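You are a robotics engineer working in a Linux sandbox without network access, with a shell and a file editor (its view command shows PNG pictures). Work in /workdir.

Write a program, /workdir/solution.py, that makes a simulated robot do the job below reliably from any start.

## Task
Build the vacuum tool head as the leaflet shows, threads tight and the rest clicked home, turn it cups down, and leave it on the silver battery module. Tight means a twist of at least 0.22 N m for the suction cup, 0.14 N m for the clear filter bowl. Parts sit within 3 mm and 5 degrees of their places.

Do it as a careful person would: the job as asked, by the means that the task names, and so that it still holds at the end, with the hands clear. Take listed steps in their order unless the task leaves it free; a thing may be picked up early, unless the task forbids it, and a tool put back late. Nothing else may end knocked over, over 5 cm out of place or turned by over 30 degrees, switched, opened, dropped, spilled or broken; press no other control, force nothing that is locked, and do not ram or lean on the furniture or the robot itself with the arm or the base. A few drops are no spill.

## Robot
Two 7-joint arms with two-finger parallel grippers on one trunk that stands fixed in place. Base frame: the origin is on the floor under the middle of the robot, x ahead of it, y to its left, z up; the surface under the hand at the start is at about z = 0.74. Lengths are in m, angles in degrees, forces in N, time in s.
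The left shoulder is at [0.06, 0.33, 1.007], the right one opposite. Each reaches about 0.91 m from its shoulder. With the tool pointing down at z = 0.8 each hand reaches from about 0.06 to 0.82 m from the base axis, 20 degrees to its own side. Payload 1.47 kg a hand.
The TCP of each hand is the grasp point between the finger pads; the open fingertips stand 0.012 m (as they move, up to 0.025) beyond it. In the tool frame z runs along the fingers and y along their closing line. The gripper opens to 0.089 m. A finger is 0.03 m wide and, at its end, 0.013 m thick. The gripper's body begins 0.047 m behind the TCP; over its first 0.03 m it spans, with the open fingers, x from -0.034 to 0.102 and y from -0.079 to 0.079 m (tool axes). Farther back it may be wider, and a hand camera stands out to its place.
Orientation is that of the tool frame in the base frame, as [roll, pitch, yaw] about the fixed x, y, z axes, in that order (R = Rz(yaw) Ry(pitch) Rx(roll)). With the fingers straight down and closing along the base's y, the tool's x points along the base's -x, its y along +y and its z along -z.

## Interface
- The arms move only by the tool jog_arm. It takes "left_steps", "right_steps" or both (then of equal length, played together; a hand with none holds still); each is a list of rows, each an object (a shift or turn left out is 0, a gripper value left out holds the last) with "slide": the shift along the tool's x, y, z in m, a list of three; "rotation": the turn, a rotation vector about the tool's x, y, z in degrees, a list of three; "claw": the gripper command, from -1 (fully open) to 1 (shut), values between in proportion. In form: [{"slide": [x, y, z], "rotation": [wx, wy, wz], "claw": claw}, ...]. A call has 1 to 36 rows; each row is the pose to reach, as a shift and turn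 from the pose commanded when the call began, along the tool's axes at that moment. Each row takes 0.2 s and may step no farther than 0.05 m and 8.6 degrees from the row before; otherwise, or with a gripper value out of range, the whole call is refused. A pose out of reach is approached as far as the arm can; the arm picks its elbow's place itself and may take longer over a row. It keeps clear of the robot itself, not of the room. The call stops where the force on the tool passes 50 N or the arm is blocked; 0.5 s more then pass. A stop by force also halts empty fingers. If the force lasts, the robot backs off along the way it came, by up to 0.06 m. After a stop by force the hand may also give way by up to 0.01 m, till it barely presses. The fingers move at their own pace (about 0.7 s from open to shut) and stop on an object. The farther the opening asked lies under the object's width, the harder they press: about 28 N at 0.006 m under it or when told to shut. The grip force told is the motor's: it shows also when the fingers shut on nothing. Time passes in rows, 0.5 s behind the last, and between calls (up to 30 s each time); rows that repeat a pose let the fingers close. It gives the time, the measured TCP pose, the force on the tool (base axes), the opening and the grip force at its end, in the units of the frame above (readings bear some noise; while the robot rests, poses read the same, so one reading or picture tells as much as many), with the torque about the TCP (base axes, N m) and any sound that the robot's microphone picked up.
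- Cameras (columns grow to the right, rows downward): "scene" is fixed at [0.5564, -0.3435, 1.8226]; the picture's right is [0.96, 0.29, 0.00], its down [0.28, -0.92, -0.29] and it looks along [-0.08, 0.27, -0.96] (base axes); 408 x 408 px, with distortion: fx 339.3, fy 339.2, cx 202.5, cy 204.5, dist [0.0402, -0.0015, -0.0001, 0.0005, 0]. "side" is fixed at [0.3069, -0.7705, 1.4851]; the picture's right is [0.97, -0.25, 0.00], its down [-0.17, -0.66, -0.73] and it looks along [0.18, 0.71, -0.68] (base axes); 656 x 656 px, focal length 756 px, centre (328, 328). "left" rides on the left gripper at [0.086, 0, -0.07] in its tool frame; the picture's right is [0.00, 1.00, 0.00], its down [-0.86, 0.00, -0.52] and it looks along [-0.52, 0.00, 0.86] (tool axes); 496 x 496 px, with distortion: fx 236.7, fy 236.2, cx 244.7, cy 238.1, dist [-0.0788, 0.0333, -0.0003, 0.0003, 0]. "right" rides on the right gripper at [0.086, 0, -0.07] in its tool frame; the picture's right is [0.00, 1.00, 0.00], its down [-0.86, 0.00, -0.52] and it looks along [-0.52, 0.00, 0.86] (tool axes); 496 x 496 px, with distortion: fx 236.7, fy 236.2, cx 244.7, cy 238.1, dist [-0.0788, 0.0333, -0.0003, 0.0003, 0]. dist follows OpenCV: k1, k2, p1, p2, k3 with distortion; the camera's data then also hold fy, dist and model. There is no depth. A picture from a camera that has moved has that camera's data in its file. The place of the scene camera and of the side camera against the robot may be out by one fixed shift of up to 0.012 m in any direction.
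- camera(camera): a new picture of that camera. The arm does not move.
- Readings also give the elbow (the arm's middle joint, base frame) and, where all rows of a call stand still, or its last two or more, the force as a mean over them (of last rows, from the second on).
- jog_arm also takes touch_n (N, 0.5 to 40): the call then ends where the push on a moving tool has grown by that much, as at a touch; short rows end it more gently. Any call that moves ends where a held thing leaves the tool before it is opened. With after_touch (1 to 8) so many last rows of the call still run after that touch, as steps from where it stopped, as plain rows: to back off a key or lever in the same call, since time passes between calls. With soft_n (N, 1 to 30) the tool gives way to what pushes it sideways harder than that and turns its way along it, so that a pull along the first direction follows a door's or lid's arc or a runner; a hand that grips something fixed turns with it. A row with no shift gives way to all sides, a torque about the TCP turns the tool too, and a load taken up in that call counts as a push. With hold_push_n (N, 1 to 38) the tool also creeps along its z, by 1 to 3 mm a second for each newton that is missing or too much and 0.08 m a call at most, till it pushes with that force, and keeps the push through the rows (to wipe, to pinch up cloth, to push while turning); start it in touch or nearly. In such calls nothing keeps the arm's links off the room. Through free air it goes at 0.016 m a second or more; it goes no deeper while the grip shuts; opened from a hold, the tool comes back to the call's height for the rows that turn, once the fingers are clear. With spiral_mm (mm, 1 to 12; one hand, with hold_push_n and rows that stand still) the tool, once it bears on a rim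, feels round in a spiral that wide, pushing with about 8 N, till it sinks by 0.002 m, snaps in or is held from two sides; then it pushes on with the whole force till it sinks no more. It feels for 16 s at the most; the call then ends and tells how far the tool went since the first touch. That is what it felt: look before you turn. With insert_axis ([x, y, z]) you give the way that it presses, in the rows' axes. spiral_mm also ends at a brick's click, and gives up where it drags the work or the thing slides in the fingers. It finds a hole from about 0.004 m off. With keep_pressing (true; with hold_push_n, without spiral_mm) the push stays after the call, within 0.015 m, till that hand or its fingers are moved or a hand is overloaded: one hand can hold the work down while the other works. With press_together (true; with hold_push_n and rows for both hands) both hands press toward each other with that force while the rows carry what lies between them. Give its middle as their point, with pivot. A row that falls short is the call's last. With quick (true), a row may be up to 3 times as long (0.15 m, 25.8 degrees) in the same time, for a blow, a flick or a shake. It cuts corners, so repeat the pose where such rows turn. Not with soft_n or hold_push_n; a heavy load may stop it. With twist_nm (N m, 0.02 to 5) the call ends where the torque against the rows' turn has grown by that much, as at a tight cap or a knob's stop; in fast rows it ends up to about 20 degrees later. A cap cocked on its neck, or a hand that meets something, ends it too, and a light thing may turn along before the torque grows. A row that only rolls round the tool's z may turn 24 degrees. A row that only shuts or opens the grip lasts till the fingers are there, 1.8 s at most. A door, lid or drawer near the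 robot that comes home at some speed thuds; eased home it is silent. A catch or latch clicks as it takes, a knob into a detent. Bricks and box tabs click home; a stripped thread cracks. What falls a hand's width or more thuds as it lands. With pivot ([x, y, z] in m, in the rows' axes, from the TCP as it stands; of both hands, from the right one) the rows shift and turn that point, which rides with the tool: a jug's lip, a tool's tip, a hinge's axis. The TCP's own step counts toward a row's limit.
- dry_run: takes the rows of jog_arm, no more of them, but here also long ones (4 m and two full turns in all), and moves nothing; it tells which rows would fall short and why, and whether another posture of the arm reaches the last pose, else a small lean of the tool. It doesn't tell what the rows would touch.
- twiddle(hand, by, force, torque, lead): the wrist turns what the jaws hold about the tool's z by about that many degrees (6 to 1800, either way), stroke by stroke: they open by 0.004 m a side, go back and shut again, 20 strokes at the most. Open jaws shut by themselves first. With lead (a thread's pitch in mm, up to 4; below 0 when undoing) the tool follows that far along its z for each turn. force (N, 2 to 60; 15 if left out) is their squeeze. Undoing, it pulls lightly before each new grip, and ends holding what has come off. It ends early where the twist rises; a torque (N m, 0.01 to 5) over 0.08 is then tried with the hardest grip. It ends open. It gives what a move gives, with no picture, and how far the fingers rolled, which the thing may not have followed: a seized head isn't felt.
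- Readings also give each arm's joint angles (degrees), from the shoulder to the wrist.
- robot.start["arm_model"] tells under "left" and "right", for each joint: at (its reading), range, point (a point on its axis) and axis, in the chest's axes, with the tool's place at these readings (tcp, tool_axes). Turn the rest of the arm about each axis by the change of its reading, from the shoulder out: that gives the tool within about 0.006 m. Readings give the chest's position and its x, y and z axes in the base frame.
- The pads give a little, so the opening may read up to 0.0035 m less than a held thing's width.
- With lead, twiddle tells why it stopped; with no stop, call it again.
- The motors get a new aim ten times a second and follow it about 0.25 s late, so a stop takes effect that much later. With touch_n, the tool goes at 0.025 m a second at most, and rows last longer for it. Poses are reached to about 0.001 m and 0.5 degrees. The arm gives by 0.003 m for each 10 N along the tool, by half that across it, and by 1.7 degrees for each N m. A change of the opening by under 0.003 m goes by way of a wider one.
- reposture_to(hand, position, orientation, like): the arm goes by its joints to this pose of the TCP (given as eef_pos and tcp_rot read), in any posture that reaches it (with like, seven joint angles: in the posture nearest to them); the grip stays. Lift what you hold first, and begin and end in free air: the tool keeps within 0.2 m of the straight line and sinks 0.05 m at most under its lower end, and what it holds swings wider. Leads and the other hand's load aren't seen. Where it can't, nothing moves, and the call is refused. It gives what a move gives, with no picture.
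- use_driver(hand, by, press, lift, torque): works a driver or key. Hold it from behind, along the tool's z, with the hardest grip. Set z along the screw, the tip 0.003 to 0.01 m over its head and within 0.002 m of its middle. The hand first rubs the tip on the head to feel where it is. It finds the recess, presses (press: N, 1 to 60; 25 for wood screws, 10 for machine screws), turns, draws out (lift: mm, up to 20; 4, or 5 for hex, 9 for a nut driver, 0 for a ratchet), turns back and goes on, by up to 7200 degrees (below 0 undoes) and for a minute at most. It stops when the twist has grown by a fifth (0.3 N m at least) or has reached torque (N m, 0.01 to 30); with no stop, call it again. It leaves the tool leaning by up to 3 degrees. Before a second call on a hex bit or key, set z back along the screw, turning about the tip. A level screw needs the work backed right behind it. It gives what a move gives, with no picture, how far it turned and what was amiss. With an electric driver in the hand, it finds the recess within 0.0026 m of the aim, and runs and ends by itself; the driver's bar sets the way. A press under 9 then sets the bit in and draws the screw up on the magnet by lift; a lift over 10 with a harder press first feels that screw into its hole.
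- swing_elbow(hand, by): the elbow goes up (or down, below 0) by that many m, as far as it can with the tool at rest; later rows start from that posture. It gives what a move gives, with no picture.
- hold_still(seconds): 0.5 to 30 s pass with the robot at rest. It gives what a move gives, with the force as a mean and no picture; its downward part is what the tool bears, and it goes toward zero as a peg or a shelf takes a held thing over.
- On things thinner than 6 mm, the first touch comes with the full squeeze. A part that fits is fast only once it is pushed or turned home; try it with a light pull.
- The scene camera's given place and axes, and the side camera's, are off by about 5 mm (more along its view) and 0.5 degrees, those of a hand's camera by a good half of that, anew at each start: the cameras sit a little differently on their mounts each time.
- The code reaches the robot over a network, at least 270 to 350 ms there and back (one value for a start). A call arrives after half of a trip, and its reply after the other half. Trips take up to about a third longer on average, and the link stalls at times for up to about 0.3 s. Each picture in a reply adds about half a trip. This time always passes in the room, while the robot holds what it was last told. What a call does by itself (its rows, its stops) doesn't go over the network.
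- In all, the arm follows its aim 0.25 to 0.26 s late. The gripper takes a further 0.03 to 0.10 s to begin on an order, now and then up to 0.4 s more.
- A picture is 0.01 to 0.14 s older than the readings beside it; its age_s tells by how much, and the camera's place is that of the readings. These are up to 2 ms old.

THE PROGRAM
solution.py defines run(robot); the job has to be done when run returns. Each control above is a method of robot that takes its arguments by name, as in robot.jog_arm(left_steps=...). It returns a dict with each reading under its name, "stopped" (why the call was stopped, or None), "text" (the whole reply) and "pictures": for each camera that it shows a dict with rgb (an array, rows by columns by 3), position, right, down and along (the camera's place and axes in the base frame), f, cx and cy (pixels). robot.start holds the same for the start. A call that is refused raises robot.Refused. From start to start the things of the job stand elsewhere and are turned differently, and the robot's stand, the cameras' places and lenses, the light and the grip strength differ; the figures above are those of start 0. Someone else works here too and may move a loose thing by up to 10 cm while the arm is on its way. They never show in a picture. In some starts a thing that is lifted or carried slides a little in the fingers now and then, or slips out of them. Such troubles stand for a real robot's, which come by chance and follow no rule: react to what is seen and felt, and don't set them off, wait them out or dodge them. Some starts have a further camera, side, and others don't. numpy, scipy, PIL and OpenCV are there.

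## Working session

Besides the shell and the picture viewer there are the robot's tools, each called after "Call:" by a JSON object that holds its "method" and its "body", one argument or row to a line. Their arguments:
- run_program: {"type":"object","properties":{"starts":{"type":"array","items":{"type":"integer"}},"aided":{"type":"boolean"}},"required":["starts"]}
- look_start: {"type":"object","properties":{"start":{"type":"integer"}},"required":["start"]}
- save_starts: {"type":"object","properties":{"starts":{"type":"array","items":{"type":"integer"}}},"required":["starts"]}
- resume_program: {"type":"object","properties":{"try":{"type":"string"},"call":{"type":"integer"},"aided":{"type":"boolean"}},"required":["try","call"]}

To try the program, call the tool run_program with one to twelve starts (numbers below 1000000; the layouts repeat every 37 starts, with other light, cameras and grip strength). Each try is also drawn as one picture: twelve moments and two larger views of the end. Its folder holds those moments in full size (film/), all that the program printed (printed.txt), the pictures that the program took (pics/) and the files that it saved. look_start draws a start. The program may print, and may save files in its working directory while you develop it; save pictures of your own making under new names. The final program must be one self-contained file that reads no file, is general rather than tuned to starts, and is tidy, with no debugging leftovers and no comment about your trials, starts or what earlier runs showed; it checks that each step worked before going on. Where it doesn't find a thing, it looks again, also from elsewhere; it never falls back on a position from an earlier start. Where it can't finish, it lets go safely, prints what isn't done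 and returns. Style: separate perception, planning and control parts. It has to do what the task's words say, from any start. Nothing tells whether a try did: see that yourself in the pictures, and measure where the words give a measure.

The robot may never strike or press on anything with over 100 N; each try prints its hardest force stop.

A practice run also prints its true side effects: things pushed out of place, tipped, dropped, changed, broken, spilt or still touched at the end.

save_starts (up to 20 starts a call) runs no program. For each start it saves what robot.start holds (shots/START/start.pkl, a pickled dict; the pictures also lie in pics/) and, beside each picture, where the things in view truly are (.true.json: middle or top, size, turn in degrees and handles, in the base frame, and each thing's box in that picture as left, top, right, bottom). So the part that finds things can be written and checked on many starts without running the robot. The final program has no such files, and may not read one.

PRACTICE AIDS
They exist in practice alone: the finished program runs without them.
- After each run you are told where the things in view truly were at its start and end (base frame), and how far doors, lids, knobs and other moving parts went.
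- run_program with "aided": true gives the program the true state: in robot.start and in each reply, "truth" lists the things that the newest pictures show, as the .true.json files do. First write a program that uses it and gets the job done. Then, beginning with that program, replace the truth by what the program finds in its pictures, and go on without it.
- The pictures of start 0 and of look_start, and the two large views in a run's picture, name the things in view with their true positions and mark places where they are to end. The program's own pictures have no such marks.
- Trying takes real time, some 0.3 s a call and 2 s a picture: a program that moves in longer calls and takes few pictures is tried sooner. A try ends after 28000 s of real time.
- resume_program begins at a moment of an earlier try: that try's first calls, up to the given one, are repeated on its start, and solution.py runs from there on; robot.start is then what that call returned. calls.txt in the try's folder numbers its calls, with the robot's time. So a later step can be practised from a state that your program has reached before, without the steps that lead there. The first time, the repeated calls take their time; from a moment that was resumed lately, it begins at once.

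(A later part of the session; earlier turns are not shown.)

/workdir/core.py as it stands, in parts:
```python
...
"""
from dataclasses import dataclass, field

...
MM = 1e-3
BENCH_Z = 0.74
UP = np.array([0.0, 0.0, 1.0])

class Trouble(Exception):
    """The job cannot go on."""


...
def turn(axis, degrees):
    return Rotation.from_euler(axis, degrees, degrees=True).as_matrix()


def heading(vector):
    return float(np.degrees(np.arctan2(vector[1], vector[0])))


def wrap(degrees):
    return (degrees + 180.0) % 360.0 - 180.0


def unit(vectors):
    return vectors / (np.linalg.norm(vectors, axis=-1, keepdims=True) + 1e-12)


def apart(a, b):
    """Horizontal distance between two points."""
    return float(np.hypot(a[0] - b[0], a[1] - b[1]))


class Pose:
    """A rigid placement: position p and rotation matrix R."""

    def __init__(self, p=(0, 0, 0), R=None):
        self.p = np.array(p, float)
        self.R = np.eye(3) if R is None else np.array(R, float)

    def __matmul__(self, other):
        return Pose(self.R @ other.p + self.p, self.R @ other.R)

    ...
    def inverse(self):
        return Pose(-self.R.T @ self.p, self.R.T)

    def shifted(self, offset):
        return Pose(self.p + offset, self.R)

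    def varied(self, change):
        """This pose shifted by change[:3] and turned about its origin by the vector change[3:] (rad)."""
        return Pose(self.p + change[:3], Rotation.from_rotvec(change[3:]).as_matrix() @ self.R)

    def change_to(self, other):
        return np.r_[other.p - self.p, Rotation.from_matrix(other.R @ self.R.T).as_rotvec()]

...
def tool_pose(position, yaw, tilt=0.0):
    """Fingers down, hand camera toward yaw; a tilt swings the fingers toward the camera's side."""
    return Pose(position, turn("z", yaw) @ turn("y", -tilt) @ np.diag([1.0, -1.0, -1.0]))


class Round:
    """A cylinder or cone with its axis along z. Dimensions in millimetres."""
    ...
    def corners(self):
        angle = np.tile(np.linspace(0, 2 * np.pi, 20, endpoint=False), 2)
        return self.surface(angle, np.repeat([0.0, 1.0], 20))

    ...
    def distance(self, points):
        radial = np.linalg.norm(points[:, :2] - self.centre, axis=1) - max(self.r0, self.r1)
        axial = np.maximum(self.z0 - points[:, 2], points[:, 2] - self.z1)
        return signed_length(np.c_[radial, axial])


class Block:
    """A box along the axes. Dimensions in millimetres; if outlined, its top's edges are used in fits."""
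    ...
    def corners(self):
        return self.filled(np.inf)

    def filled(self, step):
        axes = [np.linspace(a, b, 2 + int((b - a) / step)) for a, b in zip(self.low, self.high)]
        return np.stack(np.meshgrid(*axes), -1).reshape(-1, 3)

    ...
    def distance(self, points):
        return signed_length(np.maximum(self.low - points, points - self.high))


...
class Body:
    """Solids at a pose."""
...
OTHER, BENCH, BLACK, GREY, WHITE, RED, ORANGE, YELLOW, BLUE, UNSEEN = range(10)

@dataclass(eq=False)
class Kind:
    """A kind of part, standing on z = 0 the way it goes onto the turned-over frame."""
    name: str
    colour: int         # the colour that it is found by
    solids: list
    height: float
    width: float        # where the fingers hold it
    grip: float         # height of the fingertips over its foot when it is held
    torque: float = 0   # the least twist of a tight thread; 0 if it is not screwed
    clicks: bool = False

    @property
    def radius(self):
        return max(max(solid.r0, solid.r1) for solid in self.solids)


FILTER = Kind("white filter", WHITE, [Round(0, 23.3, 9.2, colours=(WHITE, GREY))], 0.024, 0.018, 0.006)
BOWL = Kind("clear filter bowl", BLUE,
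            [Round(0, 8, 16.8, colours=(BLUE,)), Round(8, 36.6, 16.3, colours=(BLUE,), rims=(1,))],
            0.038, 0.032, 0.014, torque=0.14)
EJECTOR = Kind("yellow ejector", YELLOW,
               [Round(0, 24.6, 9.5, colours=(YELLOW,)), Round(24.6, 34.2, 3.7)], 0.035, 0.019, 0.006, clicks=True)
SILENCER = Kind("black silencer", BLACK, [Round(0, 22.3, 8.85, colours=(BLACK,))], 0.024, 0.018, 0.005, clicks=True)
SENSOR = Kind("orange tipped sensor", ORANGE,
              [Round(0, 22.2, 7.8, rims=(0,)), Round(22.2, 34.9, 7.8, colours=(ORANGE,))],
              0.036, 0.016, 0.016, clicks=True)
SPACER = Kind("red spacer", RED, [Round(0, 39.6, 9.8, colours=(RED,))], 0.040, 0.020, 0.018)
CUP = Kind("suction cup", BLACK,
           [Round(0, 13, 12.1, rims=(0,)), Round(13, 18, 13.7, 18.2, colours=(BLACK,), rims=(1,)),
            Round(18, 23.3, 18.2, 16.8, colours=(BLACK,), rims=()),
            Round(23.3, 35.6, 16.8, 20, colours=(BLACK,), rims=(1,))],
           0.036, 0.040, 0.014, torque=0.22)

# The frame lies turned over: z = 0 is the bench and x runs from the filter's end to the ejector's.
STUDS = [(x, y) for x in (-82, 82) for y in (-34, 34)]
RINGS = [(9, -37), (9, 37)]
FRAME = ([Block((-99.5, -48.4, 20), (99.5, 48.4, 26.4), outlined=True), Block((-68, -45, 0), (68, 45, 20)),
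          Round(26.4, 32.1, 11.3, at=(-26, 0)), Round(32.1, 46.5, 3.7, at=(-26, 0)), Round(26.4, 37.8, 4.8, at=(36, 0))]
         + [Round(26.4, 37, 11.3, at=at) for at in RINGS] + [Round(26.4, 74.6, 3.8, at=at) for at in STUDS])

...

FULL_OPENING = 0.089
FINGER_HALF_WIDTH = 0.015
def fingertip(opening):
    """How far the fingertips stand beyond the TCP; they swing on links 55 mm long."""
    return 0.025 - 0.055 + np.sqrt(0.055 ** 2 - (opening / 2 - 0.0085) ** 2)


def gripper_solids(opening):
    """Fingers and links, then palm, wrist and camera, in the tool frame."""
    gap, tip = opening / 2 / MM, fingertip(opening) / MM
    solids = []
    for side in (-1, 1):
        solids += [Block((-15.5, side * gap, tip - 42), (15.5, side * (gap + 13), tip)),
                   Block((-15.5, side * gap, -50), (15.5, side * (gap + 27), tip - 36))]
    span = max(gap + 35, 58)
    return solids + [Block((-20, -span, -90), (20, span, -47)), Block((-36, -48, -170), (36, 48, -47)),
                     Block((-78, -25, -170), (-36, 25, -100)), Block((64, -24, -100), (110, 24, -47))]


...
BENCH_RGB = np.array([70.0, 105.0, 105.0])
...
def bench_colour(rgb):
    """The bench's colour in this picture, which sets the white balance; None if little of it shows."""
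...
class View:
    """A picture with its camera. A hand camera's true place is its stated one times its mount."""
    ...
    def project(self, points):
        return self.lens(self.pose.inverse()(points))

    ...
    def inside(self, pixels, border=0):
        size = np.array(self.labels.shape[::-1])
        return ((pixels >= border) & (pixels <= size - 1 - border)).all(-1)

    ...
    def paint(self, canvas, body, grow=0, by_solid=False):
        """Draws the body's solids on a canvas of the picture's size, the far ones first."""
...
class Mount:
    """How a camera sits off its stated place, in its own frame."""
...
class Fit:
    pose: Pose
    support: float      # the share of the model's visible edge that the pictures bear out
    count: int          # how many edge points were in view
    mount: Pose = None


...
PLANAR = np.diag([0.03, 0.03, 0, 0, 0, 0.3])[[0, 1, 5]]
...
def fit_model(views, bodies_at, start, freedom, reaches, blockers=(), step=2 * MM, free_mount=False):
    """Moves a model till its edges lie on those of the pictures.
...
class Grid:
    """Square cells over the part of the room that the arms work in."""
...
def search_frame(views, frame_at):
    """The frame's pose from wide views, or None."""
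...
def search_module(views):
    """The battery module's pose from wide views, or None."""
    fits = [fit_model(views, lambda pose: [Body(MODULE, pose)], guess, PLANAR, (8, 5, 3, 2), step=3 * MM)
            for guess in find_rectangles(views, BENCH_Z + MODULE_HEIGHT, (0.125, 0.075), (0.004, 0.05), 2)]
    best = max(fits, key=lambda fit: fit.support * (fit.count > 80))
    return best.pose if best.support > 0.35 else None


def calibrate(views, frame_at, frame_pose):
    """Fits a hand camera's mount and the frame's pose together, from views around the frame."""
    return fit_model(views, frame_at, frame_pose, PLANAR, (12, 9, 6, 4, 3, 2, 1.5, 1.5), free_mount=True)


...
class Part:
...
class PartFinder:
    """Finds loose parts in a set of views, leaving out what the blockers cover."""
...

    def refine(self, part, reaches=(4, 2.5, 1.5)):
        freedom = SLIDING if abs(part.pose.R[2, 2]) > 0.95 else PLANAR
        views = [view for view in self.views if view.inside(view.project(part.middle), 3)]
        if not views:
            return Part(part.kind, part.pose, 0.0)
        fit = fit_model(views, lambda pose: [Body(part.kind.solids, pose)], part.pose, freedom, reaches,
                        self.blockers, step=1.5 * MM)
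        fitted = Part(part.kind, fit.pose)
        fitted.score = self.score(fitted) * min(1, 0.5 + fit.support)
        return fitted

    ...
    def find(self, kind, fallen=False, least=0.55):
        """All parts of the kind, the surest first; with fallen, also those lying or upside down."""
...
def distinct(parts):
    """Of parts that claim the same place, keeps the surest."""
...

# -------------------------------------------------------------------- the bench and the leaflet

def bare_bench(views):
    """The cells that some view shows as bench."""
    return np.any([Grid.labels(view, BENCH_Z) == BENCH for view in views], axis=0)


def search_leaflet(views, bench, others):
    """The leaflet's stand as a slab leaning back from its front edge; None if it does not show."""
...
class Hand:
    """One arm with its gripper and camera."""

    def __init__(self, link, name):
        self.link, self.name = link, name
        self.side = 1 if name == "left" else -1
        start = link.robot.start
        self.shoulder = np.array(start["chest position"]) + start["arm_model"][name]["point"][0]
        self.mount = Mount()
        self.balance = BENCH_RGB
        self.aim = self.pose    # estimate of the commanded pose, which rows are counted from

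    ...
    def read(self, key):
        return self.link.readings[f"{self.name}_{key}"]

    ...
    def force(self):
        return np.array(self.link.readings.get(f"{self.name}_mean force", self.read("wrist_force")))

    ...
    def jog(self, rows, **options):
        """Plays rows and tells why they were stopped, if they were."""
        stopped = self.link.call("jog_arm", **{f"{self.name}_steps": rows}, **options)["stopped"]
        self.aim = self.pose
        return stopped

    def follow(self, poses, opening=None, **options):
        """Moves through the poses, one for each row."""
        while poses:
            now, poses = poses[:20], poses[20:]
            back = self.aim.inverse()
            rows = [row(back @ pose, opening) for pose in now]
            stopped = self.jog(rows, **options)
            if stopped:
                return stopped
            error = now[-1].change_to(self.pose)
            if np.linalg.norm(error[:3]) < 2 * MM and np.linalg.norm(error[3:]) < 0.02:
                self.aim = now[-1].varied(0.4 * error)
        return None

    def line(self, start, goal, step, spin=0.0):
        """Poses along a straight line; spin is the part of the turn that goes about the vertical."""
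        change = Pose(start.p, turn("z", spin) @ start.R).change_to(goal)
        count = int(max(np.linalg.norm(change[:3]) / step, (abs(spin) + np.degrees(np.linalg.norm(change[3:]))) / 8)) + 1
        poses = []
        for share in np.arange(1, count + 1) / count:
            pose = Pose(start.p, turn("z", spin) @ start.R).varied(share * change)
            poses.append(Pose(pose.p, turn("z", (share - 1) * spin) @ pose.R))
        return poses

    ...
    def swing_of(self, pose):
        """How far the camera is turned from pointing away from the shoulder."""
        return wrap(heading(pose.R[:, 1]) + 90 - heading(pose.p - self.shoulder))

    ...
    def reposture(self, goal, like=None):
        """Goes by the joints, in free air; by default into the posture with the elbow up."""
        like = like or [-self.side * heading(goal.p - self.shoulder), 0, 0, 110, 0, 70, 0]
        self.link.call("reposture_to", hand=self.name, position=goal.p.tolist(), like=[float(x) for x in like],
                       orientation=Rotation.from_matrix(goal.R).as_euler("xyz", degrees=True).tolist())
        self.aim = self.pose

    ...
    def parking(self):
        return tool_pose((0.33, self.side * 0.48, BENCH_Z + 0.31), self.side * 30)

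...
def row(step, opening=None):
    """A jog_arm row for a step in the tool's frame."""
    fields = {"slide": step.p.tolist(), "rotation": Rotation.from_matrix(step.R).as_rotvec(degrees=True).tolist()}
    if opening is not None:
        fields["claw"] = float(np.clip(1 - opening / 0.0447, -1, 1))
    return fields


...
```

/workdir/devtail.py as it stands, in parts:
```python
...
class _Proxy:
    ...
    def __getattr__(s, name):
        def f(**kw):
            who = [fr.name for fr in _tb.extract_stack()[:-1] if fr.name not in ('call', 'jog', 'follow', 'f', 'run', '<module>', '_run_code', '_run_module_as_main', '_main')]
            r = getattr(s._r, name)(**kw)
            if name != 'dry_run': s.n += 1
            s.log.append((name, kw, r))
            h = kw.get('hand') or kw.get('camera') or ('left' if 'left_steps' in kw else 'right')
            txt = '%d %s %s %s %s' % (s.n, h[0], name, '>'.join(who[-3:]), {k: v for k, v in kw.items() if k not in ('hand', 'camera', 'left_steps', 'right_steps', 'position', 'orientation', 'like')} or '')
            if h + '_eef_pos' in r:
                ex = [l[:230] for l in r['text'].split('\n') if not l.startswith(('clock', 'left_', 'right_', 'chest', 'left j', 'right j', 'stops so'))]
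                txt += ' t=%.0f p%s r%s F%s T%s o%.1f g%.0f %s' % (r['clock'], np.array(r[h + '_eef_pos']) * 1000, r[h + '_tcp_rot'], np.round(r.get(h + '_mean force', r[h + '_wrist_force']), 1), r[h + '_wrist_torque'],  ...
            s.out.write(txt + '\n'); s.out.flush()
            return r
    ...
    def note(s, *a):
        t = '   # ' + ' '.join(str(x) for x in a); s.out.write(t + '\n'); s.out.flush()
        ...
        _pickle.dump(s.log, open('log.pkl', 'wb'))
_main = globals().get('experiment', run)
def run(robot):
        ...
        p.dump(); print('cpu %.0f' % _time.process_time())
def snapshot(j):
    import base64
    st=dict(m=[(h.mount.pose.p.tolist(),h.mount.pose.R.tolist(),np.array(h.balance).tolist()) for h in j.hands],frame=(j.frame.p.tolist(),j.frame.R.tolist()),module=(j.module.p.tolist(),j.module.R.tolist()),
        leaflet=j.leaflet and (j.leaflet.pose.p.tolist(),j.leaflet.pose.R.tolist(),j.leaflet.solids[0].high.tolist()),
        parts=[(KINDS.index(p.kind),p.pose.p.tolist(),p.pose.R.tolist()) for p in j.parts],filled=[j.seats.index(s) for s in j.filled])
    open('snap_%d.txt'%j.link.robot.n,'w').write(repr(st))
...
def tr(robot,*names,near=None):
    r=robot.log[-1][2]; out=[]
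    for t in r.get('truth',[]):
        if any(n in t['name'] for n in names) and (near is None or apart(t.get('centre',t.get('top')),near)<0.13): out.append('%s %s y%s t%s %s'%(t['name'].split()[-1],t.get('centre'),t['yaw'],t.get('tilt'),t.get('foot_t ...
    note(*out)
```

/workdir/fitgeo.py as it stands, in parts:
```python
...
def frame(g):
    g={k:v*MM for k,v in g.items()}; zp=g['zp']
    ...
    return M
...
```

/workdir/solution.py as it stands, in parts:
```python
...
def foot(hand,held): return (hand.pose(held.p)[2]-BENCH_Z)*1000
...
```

```bash
cd /workdir && awk '/PICK suction/{f=1} f' runs/016_start0/trace.txt | grep -v hold_still | sed 's/experiment>//; s/jog_arm//; s/[a-z]* joints allow.*\]//' | cut -c1-210
```

```text
   # PICK suction cup left [0.44 0.27 0.74] room 0.023170156484655872 yaw -9.417101211329472
33 l  pick>travel  t=557 p[435.5 269.2 919.4] r[-179.7, -0.1, -9.4] F[ 0.1  0.7 -0.7] T[0.0, 0.04, -0.03] o55.8 g0 
34 l  pick>travel  t=559 p[435.5 267.7 826.7] r[-179.9, 0.3, -9.3] F[ 0.7 -0.1  0. ] T[0.0, 0.06, 0.02] o55.8 g0 
35 l camera pick>look 
   # seen [ 0.39 -0.11  0.  ] 0.8809806835066865
36 l  pick {'touch_n': 5} t=562 p[435.9 268.  777.9] r[-179.9, 0.3, -9.3] F[ 0.  -0.4  0.2] T[0.05, 0.01, -0.02] o55.8 g0 
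37 l  pick>set_opening  t=564 p[435.9 268.  778.2] r[-179.9, 0.2, -9.4] F[-0.1 -0.1  0.2] T[-0.03, 0.03, 0.0] o38.4 g28 
   # held [ 0.35  0.57 38.2 ]
   # SEAT room 0.023194176657527515 yaw -35.35508735398361
38 l  over>travel  t=567 p[446.9  55.4 920.3] r[180.0, -0.4, -35.4] F[0.6 0.1 0.6] T[-0.01, 0.01, 0.0] o38.4 g27 
39 l  over>travel  t=569 p[450.7  52.4 884.5] r[-179.8, -1.3, -35.6] F[-2.3 -0.6 25.5] T[-0.03, -0.04, 0.0] o38.1 g28 
40 l  over>travel>move  t=570 p[441.9  59.7 853.8] r[179.9, 1.4, -35.2] F[ 0.3  0.  -0.2] T[-0.01, 0.03, -0.01] o38.1 g27 
41 l camera over>look 
   # frame moved [-0.18  3.12  0.    0.    0.   -1.77] 0.6328660845756531 691
   # in hand [ 0.08 -0.13 -0.12] 0.1649719923734665 208
42 l  over>settle  t=573 p[446.8  57.9 858.8] r[-179.9, 0.0, -35.2] F[-0.2 -0.1 -0.1] T[-0.02, 0.01, 0.03] o38.1 g26 
43 l  over>settle  t=574 p[446.8  58.  858.7] r[-179.9, 0.0, -35.2] F[-0.5 -0.7 -0.2] T[0.0, -0.02, -0.01] o38.1 g26 
44 l  over>settle  t=575 p[447.3  59.5 857.3] r[-179.9, 0.0, -35.7] F[0.6 0.6 0.5] T[0.0, 0.0, -0.01] o38.1 g26 
45 l  roll  t=577 p[447.   58.7 857.5] r[-180.0, 0.2, 95.0] F[ 0.5  0.5 -0.6] T[-0.02, 0.03, -0.01] o38.1 g27 
46 l  settle  t=579 p[447.   58.7 857.5] r[-180.0, 0.2, 95.0] F[0.4 0.4 0.2] T[-0.02, -0.01, 0.03] o38.1 g26 
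47 l camera look 
   # frame [0.486, -0.021, 0.778] y-87.0 t0 [0.74, 0.816] cup [0.446, 0.057, 0.846] y-70.0 t9 [0.824, 0.868]
48 l  move {'touch_n': 3} t=582 p[447.5  58.4 846.5] r[-180.0, 0.2, 95.0] F[-1.  -0.4  0.7] T[-0.02, -0.02, 0.0] o38.1 g27 stopped in row 8 (left hand): the force on the tool changed by as much as was asked; th
   # foot 68.30093859611463 [0.   0.   0.04]
49 l camera look 
   # frame [0.486, -0.021, 0.778] y-87.0 t0 [0.74, 0.816] cup [0.446, 0.057, 0.835] y-70.0 t9 [0.813, 0.857]
50 l  roll  t=584 p[447.5  58.9 846.5] r[-179.9, 0.0, 30.4] F[-0.6  0.1  2.2] T[0.02, 0.0, -0.05] o38.1 g26 
   # frame [0.486, -0.021, 0.778] y-87.0 t0 [0.74, 0.816] cup [0.445, 0.059, 0.835] y-134.0 t9 [0.813, 0.857]
51 l  roll  t=586 p[447.9  58.3 846.4] r[179.8, -0.2, -34.9] F[ 0.6 -1.   2.7] T[-0.05, -0.06, -0.04] o38.1 g27 
   # frame [0.486, -0.021, 0.778] y-87.0 t0 [0.74, 0.816] cup [0.447, 0.06, 0.835] y160.0 t9 [0.813, 0.857]
52 l  roll  t=588 p[447.5  58.4 846.4] r[-179.8, -0.3, -99.6] F[0.8 0.1 3.1] T[-0.02, 0.0, 0.01] o38.1 g27 
   # frame [0.486, -0.021, 0.778] y-87.0 t0 [0.74, 0.816] cup [0.449, 0.06, 0.835] y96.0 t9 [0.813, 0.857]
53 l  roll  t=590 p[446.5  58.1 846.1] r[-179.9, -0.3, -164.9] F[-2.  -0.3  4.1] T[0.05, 0.1, 0.0] o38.1 g27 
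   # frame [0.486, -0.021, 0.778] y-87.0 t0 [0.74, 0.816] cup [0.448, 0.057, 0.835] y30.0 t9 [0.813, 0.857]
54 l  experiment  t=592 p[446.9  58.2 846.1] r[-179.9, -0.3, -165.0] F[-1.7 -0.2  3.5] T[0.02, 0.04, 0.0] o38.1 g26 
   # pull 0 [-1.73 -0.17  3.52] 67.90435298763198
55 l  experiment  t=593 p[446.9  58.3 846.2] r[-179.9, -0.2, -164.6] F[-0.2 -0.2  1. ] T[0.0, 0.01, -0.01] o38.1 g26 
   # pull 1 [-0.24 -0.2   0.96] 68.00344903397071
56 l  experiment  t=595 p[447.   58.2 847. ] r[-179.9, -0.2, -164.6] F[-0.4 -0.2 -0.2] T[-0.01, 0.02, 0.05] o38.1 g27 
   # pull 2 [-0.37 -0.2  -0.17] 68.80344903397074
57 l  experiment  t=597 p[447.1  58.3 846.2] r[-179.9, -0.2, -164.6] F[-0.6  0.5  2.6] T[0.04, 0.04, -0.03] o38.1 g27 
   # pull 0 [-0.59  0.53  2.61] 68.00344903397071
58 l  set_opening  t=598 p[447.3  58.  845. ] r[-179.9, -0.2, -164.6] F[ 0.1 -0.   0.8] T[0.0, 0.0, 0.0] o51.5 g0 
59 l camera look 
   # 0.031147624171449968
60 r  travel  t=602 p[ 515.4 -105.8  919.9] r[179.7, -34.9, 26.4] F[ 0.3  0.3 -0.6] T[-0.02, 0.04, 0.01] o35.7 g0 
61 r  travel  t=604 p[ 515.1 -105.8  854.5] r[179.7, -35.0, 26.4] F[0.  0.6 0. ] T[-0.03, -0.02, -0.04] o35.7 g0 
62 r  move {'touch_n': 4} t=606 p[ 515.6 -106.2  805. ] r[179.7, -35.0, 26.4] F[-1.   0.   0.5] T[0.01, -0.01, 0.0] o35.7 g0 
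63 r  set_opening  t=608 p[ 515.7 -106.2  805.2] r[-179.7, -35.1, 26.1] F[ 0.  -0.1  0.3] T[-0.01, -0.03, 0.02] o19.1 g27 
64 l  roll  t=611 p[446.5  58.9 845.2] r[-179.8, 0.0, 95.0] F[-0.6  0.1 -0.1] T[0.0, -0.02, 0.02] o51.5 g0 
65 l  set_opening  t=612 p[446.8  58.8 845.2] r[-179.8, 0.0, 94.7] F[ 0.2 -0.1  0.2] T[0.01, -0.02, 0.01] o0.0 g20 
66 l  roll {'twist_nm': 0.12} t=616 p[446.6  57.9 844.8] r[180.0, 0.0, -45.4] F[ 0.8 -1.6 -0.1] T[0.02, 0.03, 0.0] o0.0 g20 
   # frame [0.487, -0.022, 0.778] y-87.0 t0 [0.74, 0.816] cup [0.478, 0.055, 0.784] y63.0 t83 [0.758, 0.811]
67 l  set_opening  t=618 p[446.7  57.9 844.9] r[-180.0, 0.0, -45.2] F[-0.2 -0.  -0.2] T[-0.01, 0.02, 0.02] o51.1 g0 
68 l  roll  t=620 p[447.   58.1 844.7] r[-180.0, 0.3, 95.1] F[0.  0.  0.5] T[0.0, 0.02, 0.0] o51.1 g0 
69 l  set_opening  t=621 p[446.9  58.1 844.6] r[180.0, 0.3, 94.8] F[-0.1  0.   0. ] T[0.02, 0.01, -0.01] o0.0 g23 
70 l  roll {'twist_nm': 0.12} t=626 p[446.4  57.8 844. ] r[-179.9, 0.0, -45.0] F[-0.6 -1.2  1. ] T[0.0, -0.01, 0.0] o0.0 g23 
   # frame [0.487, -0.022, 0.778] y-87.0 t0 [0.74, 0.816] cup [0.478, 0.055, 0.784] y63.0 t83 [0.758, 0.811]
71 l  set_opening  t=627 p[446.4  57.9 843.9] r[-179.9, 0.0, -45.0] F[ 0.   0.2 -0.3] T[0.0, 0.02, 0.02] o51.3 g0 
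72 l  roll  t=629 p[446.4  58.3 844.3] r[-180.0, 0.3, 94.9] F[-0.1 -1.  -0.1] T[-0.04, -0.01, 0.0] o51.3 g0 
73 l  set_opening  t=631 p[446.4  58.6 844.5] r[-180.0, 0.3, 94.9] F[-0.1  0.1  0.1] T[0.0, 0.01, -0.01] o0.2 g23 
74 l  roll {'twist_nm': 0.12} t=635 p[447.3  58.8 844. ] r[-179.8, 0.1, -45.2] F[ 0.1 -0.1 -0.5] T[0.02, -0.02, 0.03] o0.2 g23 
   # frame [0.487, -0.022, 0.778] y-87.0 t0 [0.74, 0.816] cup [0.478, 0.055, 0.784] y63.0 t83 [0.758, 0.811]
75 l  set_opening  t=637 p[447.2  58.6 844. ] r[-179.8, 0.1, -45.1] F[ 0.2  0.  -0.2] T[0.02, 0.02, 0.0] o51.4 g0 
76 l  roll  t=639 p[446.9  58.5 843.9] r[179.9, 0.2, 95.1] F[-0.2  0.4 -0.6] T[0.04, 0.01, 0.01] o51.4 g0 
77 l  set_opening  t=640 p[446.9  58.6 844. ] r[179.9, 0.2, 94.9] F[0.  0.  0.1] T[-0.01, -0.01, 0.02] o0.2 g22 
78 l  roll {'twist_nm': 0.12} t=645 p[446.4  58.8 842.8] r[-179.9, 0.0, -45.2] F[ 0.1  0.2 -0.4] T[-0.02, 0.01, 0.02] o0.2 g22 
   # frame [0.487, -0.022, 0.778] y-87.0 t0 [0.74, 0.816] cup [0.478, 0.055, 0.784] y63.0 t83 [0.758, 0.811]
79 l  set_opening  t=646 p[446.3  58.8 842.6] r[-179.9, 0.0, -45.1] F[-0.1 -0.   0. ] T[-0.01, 0.01, 0.0] o51.4 g0 
80 l  roll  t=648 p[446.5  59.  842.8] r[-180.0, 0.3, 94.9] F[0.1 1.  0.2] T[-0.05, 0.02, 0.0] o51.4 g0 
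81 l  set_opening  t=650 p[446.5  59.  842.7] r[-180.0, 0.3, 95.0] F[0.2 0.4 0.1] T[0.03, 0.0, -0.01] o0.0 g20 
82 l  roll {'twist_nm': 0.12} t=654 p[447.1  58.3 843.1] r[-180.0, -0.2, -45.2] F[ 0.1 -0.7  0.1] T[0.0, 0.06, -0.04] o0.0 g20 
   # frame [0.487, -0.022, 0.778] y-87.0 t0 [0.74, 0.816] cup [0.478, 0.055, 0.784] y63.0 t83 [0.758, 0.811]
83 l  set_opening  t=656 p[447.3  58.5 843.1] r[-180.0, -0.2, -45.1] F[ 0.3 -0.   0.2] T[0.02, -0.03, -0.01] o50.9 g0 
84 l  roll  t=658 p[446.8  58.6 843. ] r[179.8, 0.2, 95.3] F[ 0.   1.  -0.7] T[-0.03, 0.03, -0.03] o50.9 g0 
85 l  set_opening  t=659 p[446.9  58.7 842.8] r[179.9, 0.2, 95.1] F[ 0.   0.1 -0.1] T[-0.02, 0.0, -0.01] o0.0 g21 
86 l  roll {'twist_nm': 0.12} t=664 p[447.6  58.4 842.8] r[-180.0, 0.0, -45.1] F[-0.2  0.1 -0.6] T[0.03, -0.01, -0.02] o0.0 g21 
   # frame [0.487, -0.022, 0.778] y-87.0 t0 [0.74, 0.816] cup [0.478, 0.055, 0.784] y63.0 t83 [0.758, 0.811]
87 l  set_opening  t=665 p[447.   58.8 842.5] r[-180.0, 0.0, -45.0] F[-0.  -0.1  0. ] T[-0.01, 0.01, 0.0] o51.1 g0 
88 l  roll  t=667 p[446.9  59.  842.3] r[179.9, 0.3, 95.0] F[-0.2 -0.1  0.1] T[-0.02, 0.01, 0.02] o51.1 g0 
89 l  set_opening  t=668 p[446.9  58.9 842.3] r[179.9, 0.3, 95.1] F[ 0.1 -0.1  0. ] T[0.02, 0.0, 0.02] o0.0 g20 
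90 l  roll {'twist_nm': 0.12} t=673 p[447.2  58.7 841.7] r[-179.9, 0.0, -45.1] F[0.8 0.5 0. ] T[-0.05, -0.01, 0.03] o0.0 g20 
   # frame [0.487, -0.022, 0.778] y-87.0 t0 [0.74, 0.816] cup [0.478, 0.055, 0.784] y63.0 t83 [0.758, 0.811]
91 l  set_opening  t=674 p[447.1  58.8 841.5] r[-179.9, 0.1, -44.9] F[-0.3 -0.1 -0.1] T[-0.01, 0.04, -0.01] o52.2 g0 
92 l  roll  t=676 p[447.3  59.  841.7] r[-179.9, 0.1, -49.0] F[ 0.3 -0.3 -0.4] T[0.02, -0.01, 0.02] o52.2 g0 
   # tz 0.005 
   # cup [0.478, 0.055, 0.784] y63.0 t83 [0.758, 0.811]
99 l  roll  t=685 p[447.   59.  841.7] r[-179.9, 0.1, -53.0] F[-0.1  0.1  0.6] T[0.02, 0.01, 0.02] o52.2 g0 
   # tz -0.008 
   # cup [0.478, 0.055, 0.784] y63.0 t83 [0.758, 0.811]
106 l  roll  t=694 p[447.3  58.2 841.7] r[-179.9, 0.1, -57.1] F[-0.4 -0.4  0.3] T[0.0, -0.02, 0.0] o52.2 g0 
   # tz 0.002 
   # cup [0.478, 0.055, 0.784] y63.0 t83 [0.758, 0.811]
113 l  roll  t=704 p[447.3  58.4 841.8] r[-179.8, 0.1, -61.0] F[ 0.3  1.3 -0.4] T[0.01, -0.01, -0.02] o52.2 g0 
   # tz -0.003 
   # cup [0.478, 0.055, 0.784] y63.0 t83 [0.758, 0.811]
120 l  roll  t=714 p[446.9  58.5 841.9] r[-179.8, 0.1, -64.8] F[ 0.3  0.  -0.3] T[0.01, -0.03, 0.02] o52.2 g0 
   # tz -0.008 
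   # cup [0.478, 0.055, 0.784] y63.0 t83 [0.758, 0.811]
127 l  roll  t=723 p[447.1  58.5 841.8] r[179.7, 0.1, -69.0] F[ 0.3  0.1 -0.7] T[0.01, -0.02, 0.01] o52.2 g0 
   # tz 0.008 
   # cup [0.478, 0.055, 0.784] y63.0 t83 [0.758, 0.811]
134 l  roll  t=732 p[447.1  58.6 841.9] r[179.7, 0.1, -72.8] F[1.  0.4 0.4] T[-0.07, 0.01, -0.02] o52.2 g0 
   # tz 0.008 
   # cup [0.478, 0.055, 0.784] y63.0 t83 [0.758, 0.811]
141 l  roll  t=742 p[447.3  58.8 841.8] r[179.7, 0.1, -77.2] F[ 0.5 -0.1  0.6] T[0.01, 0.01, 0.03] o52.2 g0 
   # tz 0.005 
   # cup [0.478, 0.055, 0.784] y63.0 t83 [0.758, 0.811]
148 l  roll  t=751 p[447.2  58.7 841.9] r[179.7, 0.1, -81.0] F[-0.4 -0.2  0.5] T[0.0, -0.01, 0.0] o52.2 g0 
   # tz 0.010 
   # cup [0.478, 0.055, 0.784] y63.0 t83 [0.758, 0.811]
155 l  roll  t=760 p[446.7  58.4 840.9] r[179.7, 0.1, -84.8] F[-0.1  0.2  0.4] T[0.04, 0.01, 0.01] o52.2 g0 
   # tz 0.012 
   # cup [0.478, 0.055, 0.784] y63.0 t83 [0.758, 0.811]
162 l  roll  t=770 p[447.2  58.7 841.9] r[179.8, -0.2, -88.9] F[ 0.   0.  -0.2] T[-0.02, 0.0, 0.02] o52.2 g0 
   # tz -0.008 
   # cup [0.478, 0.055, 0.784] y63.0 t83 [0.758, 0.811]
169 l  roll  t=779 p[447.1  58.6 841.9] r[179.8, -0.2, -92.9] F[-0.7 -0.1 -0.3] T[0.02, 0.02, -0.01] o52.2 g0 
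   # tz -0.005 
   # cup [0.478, 0.055, 0.784] y63.0 t83 [0.758, 0.811]
176 l  roll  t=789 p[446.9  58.4 842. ] r[179.8, -0.2, -96.9] F[-0.2 -0.9 -1.1] T[-0.02, 0.04, -0.01] o52.2 g0 
   # tz 0.007 
   # cup [0.478, 0.055, 0.784] y63.0 t83 [0.758, 0.811]
183 l  roll  t=798 p[447.   58.5 842.2] r[179.9, -0.2, -100.9] F[-0.4 -0.4 -0.5] T[0.02, -0.01, 0.04] o52.2 g0 
   # tz -0.003 
   # cup [0.478, 0.055, 0.784] y63.0 t83 [0.758, 0.811]
190 l camera look 
191 s camera experiment 
```

```bash
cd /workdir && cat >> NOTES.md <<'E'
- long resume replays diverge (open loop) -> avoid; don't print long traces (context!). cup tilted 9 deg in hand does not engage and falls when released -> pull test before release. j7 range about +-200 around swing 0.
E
python3 - <<'E'
import re
s=open('src/a_geometry.py').read()
s=s.replace('''class Trouble(Exception):
    """The job cannot go on."""
''','''class Setback(Exception):
    """A step did not work out; it can be tried again after a new look."""


class Trouble(Exception):
    """The job cannot go on."""
''')
open('src/a_geometry.py','w').write(s)

s=open('src/b_models.py').read()
a=s.index('@dataclass(eq=False)\nclass Kind'); b=s.index('FULL_OPENING')
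s=s[:a]+'''@dataclass(eq=False)
class Kind:
    """A kind of part, standing on z = 0 the way it goes onto the turned-over frame."""
    name: str
    colour: int         # the colour that it is found by
    solids: list
    height: float
    width: float        # where the fingers hold it
    grip: float         # height of the fingertips over its foot when it is held
    clicks: bool = False
    torque: float = 0   # the least twist of a tight thread; 0 if it is not screwed
    pitch: float = 0

    @property
    def radius(self):
        return max(max(solid.r0, solid.r1) for solid in self.solids)


FILTER = Kind("white filter", WHITE, [Round(0, 23.3, 9.2, colours=(WHITE, GREY))], 0.024, 0.018, 0.006)
BOWL = Kind("clear filter bowl", BLUE,
            [Round(0, 8, 16.8, colours=(BLUE,)), Round(8, 36.6, 16.3, colours=(BLUE,), rims=(1,))],
            0.038, 0.032, 0.014, torque=0.14, pitch=1.5 * MM)
EJECTOR = Kind("yellow ejector", YELLOW,
               [Round(0, 24.6, 9.5, colours=(YELLOW,)), Round(24.6, 34.2, 3.7)], 0.035, 0.019, 0.008, clicks=True)
SILENCER = Kind("black silencer", BLACK, [Round(0, 22.3, 8.85, colours=(BLACK,))], 0.024, 0.018, 0.006, clicks=True)
SENSOR = Kind("orange tipped sensor", ORANGE,
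              [Round(0, 22.2, 7.8, rims=(0,)), Round(22.2, 34.9, 7.8, colours=(ORANGE,))],
              0.036, 0.016, 0.016, clicks=True)
SPACER = Kind("red spacer", RED, [Round(0, 39.6, 9.8, colours=(RED,))], 0.040, 0.020, 0.016)
CUP = Kind("suction cup", BLACK,
           [Round(0, 13, 12.1, rims=(0,)), Round(13, 18, 13.7, 18.2, colours=(BLACK,), rims=(1,)),
            Round(18, 23.3, 18.2, 16.8, colours=(BLACK,), rims=()),
            Round(23.3, 35.6, 16.8, 20, colours=(BLACK,), rims=(1,))],
           0.036, 0.040, 0.014, torque=0.22, pitch=1.25 * MM)
KINDS = (CUP, BOWL, SPACER, EJECTOR, SENSOR, FILTER, SILENCER)
BARE_STUD = Kind("stud", GREY, [Round(0, 49, 3.8)], 0.049, 0.008, 0.026)

# The frame lies turned over: z = 0 is the bench and x runs from the filter's end to the ejector's.
PLATE_TOP = 27
STUDS = [(x, y) for x in (-82, 82) for y in (-34, 34)]
RINGS = [(9, -37), (9, 37)]
FRAME = ([Block((-99.5, -48.4, 20), (99.5, 48.4, 26.4), outlined=True), Block((-68, -45, 0), (68, 45, 20)),
          Round(26.4, 32.1, 11.3, at=(-26, 0)), Round(32.1, 46.5, 3.7, at=(-26, 0)), Round(26.4, 37.8, 4.8, at=(36, 0))]
         + [Round(26.4, 37, 11.3, at=at) for at in RINGS] + [Round(26.4, 74.6, 3.8, at=at) for at in STUDS])

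MODULE_HEIGHT = 0.097
MODULE = [Block((-125, -75, 0), (125, 75, 97), outlined=True), Block((-140, -75, 0), (140, 75, 94)),
          Block((-158, -92, 0), (158, 92, 30))]


@dataclass(eq=False)
class Seat:
    """A place on the frame. Heights of the part's foot, in millimetres: mouth is where it meets what
    it goes onto, home is where it ends, and a screwed part first comes to rest higher by its thread."""
    kind: Kind
    at: tuple
    mouth: float
    home: float
    thread: float = 0
    height: float = None    # where its part is now; None while the seat is empty

    def point(self, height):
        return np.array([*self.at, height]) * MM


def leaflet_seats():
    """The seats in the leaflet's order."""
    return ([Seat(FILTER, (-26, 0), 48, 34), Seat(BOWL, (-26, 0), 58, PLATE_TOP, thread=4.6),
             Seat(EJECTOR, (36, 0), 39, PLATE_TOP), Seat(SILENCER, (36, 0), 62, 53)]
            + [Seat(SENSOR, at, 38, PLATE_TOP) for at in RINGS] + [Seat(SPACER, at, 76, PLATE_TOP) for at in STUDS]
            + [Seat(CUP, at, 76, 67, thread=5) for at in STUDS])


'''+s[b:]
s=s.replace('''Block((-78, -25, -170), (-36, 25, -100)), Block((64, -24, -100), (110, 24, -47))]''','''Block((-78, -25, -170), (-36, 25, -100)), Block((64, -24, -100), (110, 24, -47)),
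                     Block((-48, -48, -300), (48, 48, -170))]''')
open('src/b_models.py','w').write(s)

s=open('src/c_perception.py').read()
s=s.replace('''    def refine(self, part, reaches=(4, 2.5, 1.5)):''','''    def is_gone(self, part):
        """Whether some view shows bare bench where the part should be."""
        for view, labels in zip(self.views, self.labels):
            if view.inside(view.project(part.middle), 10):
                if np.mean(labels[view.paint(np.zeros_like(labels), part.body) > 0] == BENCH) > 0.7:
                    return True
        return False

    def refine(self, part, reaches=(4, 2.5, 1.5)):''')
s=s.replace('''# -------------------------------------------------------------------- the bench and the leaflet''','''def fit_in_hand(view, kind, held):
    """Fits a held part's pose in the tool frame. It can slide and turn only along the pads."""
    x, y, z = view.tool.R.T
    freedom = np.array([[*x * MM, 0, 0, 0], [*y * 0.5 * MM, 0, 0, 0], [*z * 3 * MM, 0, 0, 0], [0, 0, 0, *y * 0.03]])
    fits = [fit_model([view], lambda pose: [Body(kind.solids, pose)], (view.tool @ held).shifted(-UP * sag * MM),
                      freedom, (4, 3, 2, 1.5, 1.5), step=MM) for sag in (0, 4, 8)]
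    best = max(fits, key=lambda fit: fit.support)
    return Fit(view.tool.inverse() @ best.pose, best.support, best.count)


# -------------------------------------------------------------------- the bench and the leaflet''')
open('src/c_perception.py','w').write(s)
E
cat > src/d_planning.py <<'E'
# ======================================================================================
# Planning
# ======================================================================================

ARM_LENGTH, WRIST_LENGTH, WRIST_OFFSET = 0.649, 0.247, 0.076
SWINGS = np.arange(-150, 151, 10)   # how far the camera may turn from pointing away from the shoulder
TRAVEL_Z = BENCH_Z + 0.17
HOVER = 0.05
PICK_PLAY, RELEASE_PLAY = 0.016, 0.012      # how much wider than a part the fingers open


def spare_reach(shoulder, pose):
    """How much farther the arm could stretch at this tool pose."""
    axis, outward = pose.R[:, 2], pose.p - shoulder
    wrist = pose.p - WRIST_LENGTH * axis - WRIST_OFFSET * unit(outward - axis * (outward @ axis))
    return ARM_LENGTH - float(np.linalg.norm(wrist - shoulder))


def overhead(pose):
    return pose.shifted(UP * max(TRAVEL_Z - pose.p[2], 0))


def in_reach(shoulder, pose, spare=0.01):
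    """Whether the arm reaches the pose and the travelling height over it."""
    return min(spare_reach(shoulder, pose), spare_reach(shoulder, overhead(pose))) > spare


def hand_points(opening):
    solids = gripper_solids(opening)
    return np.concatenate([solid.filled(0.007 if index < 4 else 0.016) for index, solid in enumerate(solids)])


def clearance(tool, opening, obstacles):
    """The least distance between the hand at this pose and the obstacles."""
    points = tool(hand_points(opening))
    low = points[points[:, 2] < BENCH_Z + 0.13]
    distances = [points[:, 2].min() - BENCH_Z + 0.01]
    for body in obstacles:
        tall = body.solids[0].corners()[:, 2].max() > 0.1
        if tall or (len(low) and apart(body.pose.p, tool.p) < 0.4):
            distances.append(body.distance(points if tall else low).min())
    return min(distances)


def grasp_pose(kind, foot, yaw, tilt=0.0):
    """The tool pose that holds an upright part, its lowest finger corner staying over the part's foot."""
    inset = 0.008
    cos, sin = np.cos(np.radians(tilt)), abs(np.sin(np.radians(tilt)))
    height = foot[2] + inset * cos + max(kind.grip, 0.004 + FINGER_HALF_WIDTH * sin)
    pads = tool_pose((foot[0], foot[1], height), yaw, tilt)
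    return pads.shifted(-pads.R[:, 2] * (fingertip(kind.width) - inset))


@dataclass
class Approach:
    """A way for a hand to get at a place."""
    hand: object
    yaw: float
    tilt: float
    cost: float


def best_approach(hand, pose_at, opening, obstacles, tilts=(0,)):
    """The yaw and tilt, of those in reach, that leave the most room with the least turning; or None."""
    outward = heading(pose_at(0, 0).p - hand.shoulder)
    best = None
    for tilt in tilts:
        for swing in sorted(SWINGS, key=abs):
            effort = abs(swing) / 400 + abs(tilt) / 40
            pose = pose_at(outward + swing, tilt)
            if (best is None or effort < best.cost) and in_reach(hand.shoulder, pose):
                room = clearance(pose, opening, obstacles)
                cost = effort + 1.5 * max(1 - room / 0.012, 0) ** 2
                if room > 0.001 and (best is None or cost < best.cost):
                    best = Approach(hand, outward + swing, tilt, cost)
    return best


def free_spots(bench, obstacles, near):
    """Places on the bench with room around them, the roomy ones near the given point first."""
    closed = cv2.morphologyEx(bench.astype(np.uint8), cv2.MORPH_CLOSE, np.ones((11, 11)))
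    inland = cv2.distanceTransform(closed, cv2.DIST_L2, 3) * Grid.CELL > 0.05
    spots = Grid.points(BENCH_Z)[::4, ::4][(inland & bench)[::4, ::4]]
    room = np.min([body.distance(spots + UP * 0.02) for body in obstacles], axis=0)
    cost = np.linalg.norm(spots - near, axis=1) + 6 * np.maximum(0.07 - room, 0)
    return [spots[index] for index in np.argsort(cost) if room[index] > 0.035]


def longest_arc(free):
    """The longest run of SWINGS that are free, as (highest, lowest); tightening goes from the first to the second."""
    best, first = (0, 0), None
    for swing, is_free in zip(SWINGS, free):
        first = (swing if first is None else first) if is_free else None
        if is_free and swing - first > best[0] - best[1]:
            best = (swing, first)
    return best


def turning_poses(hand, pose_at):
    outward = heading(pose_at(0).p - hand.shoulder)
    return [pose_at(outward + swing) for swing in SWINGS]


def arms_apart(one, pose, other, other_pose):
    """The least horizontal distance between the lines from two wrists to their shoulders."""
    shares = np.linspace(0, 1, 20)[:, None]
    a, b = (((tool.p - WRIST_LENGTH * tool.R[:, 2]) * (1 - shares) + hand.shoulder * shares)[:, :2]
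            for hand, tool in ((one, pose), (other, other_pose)))
    return np.linalg.norm(a[:, None] - b, axis=2).min()


@dataclass
class Tightening:
    """Which hand turns a part and through which swings, and how the other holds the frame by an anchor."""
    turner: object
    arc: tuple
    anchor: Part
    hold: Approach
    merit: float


def plan_tightening(part, anchors, hands, obstacles):
    """The ways to tighten the part while the other hand holds one of the anchors, the best first."""
    plans, opening = [], part.kind.width + RELEASE_PLAY
    for turner, holder in (hands, hands[::-1]):
        poses = turning_poses(turner, lambda yaw: grasp_pose(part.kind, part.pose.p, yaw))
        if not in_reach(turner.shoulder, poses[0], 0.002):
            continue
        free = np.array([clearance(pose, opening, obstacles) > 0.003 for pose in poses])
        swept = np.concatenate([pose(hand_points(opening)[::3]) for pose in poses])
        for anchor, tilt, swing in product(anchors, (0, 25, 40, 55), range(-90, 91, 30)):
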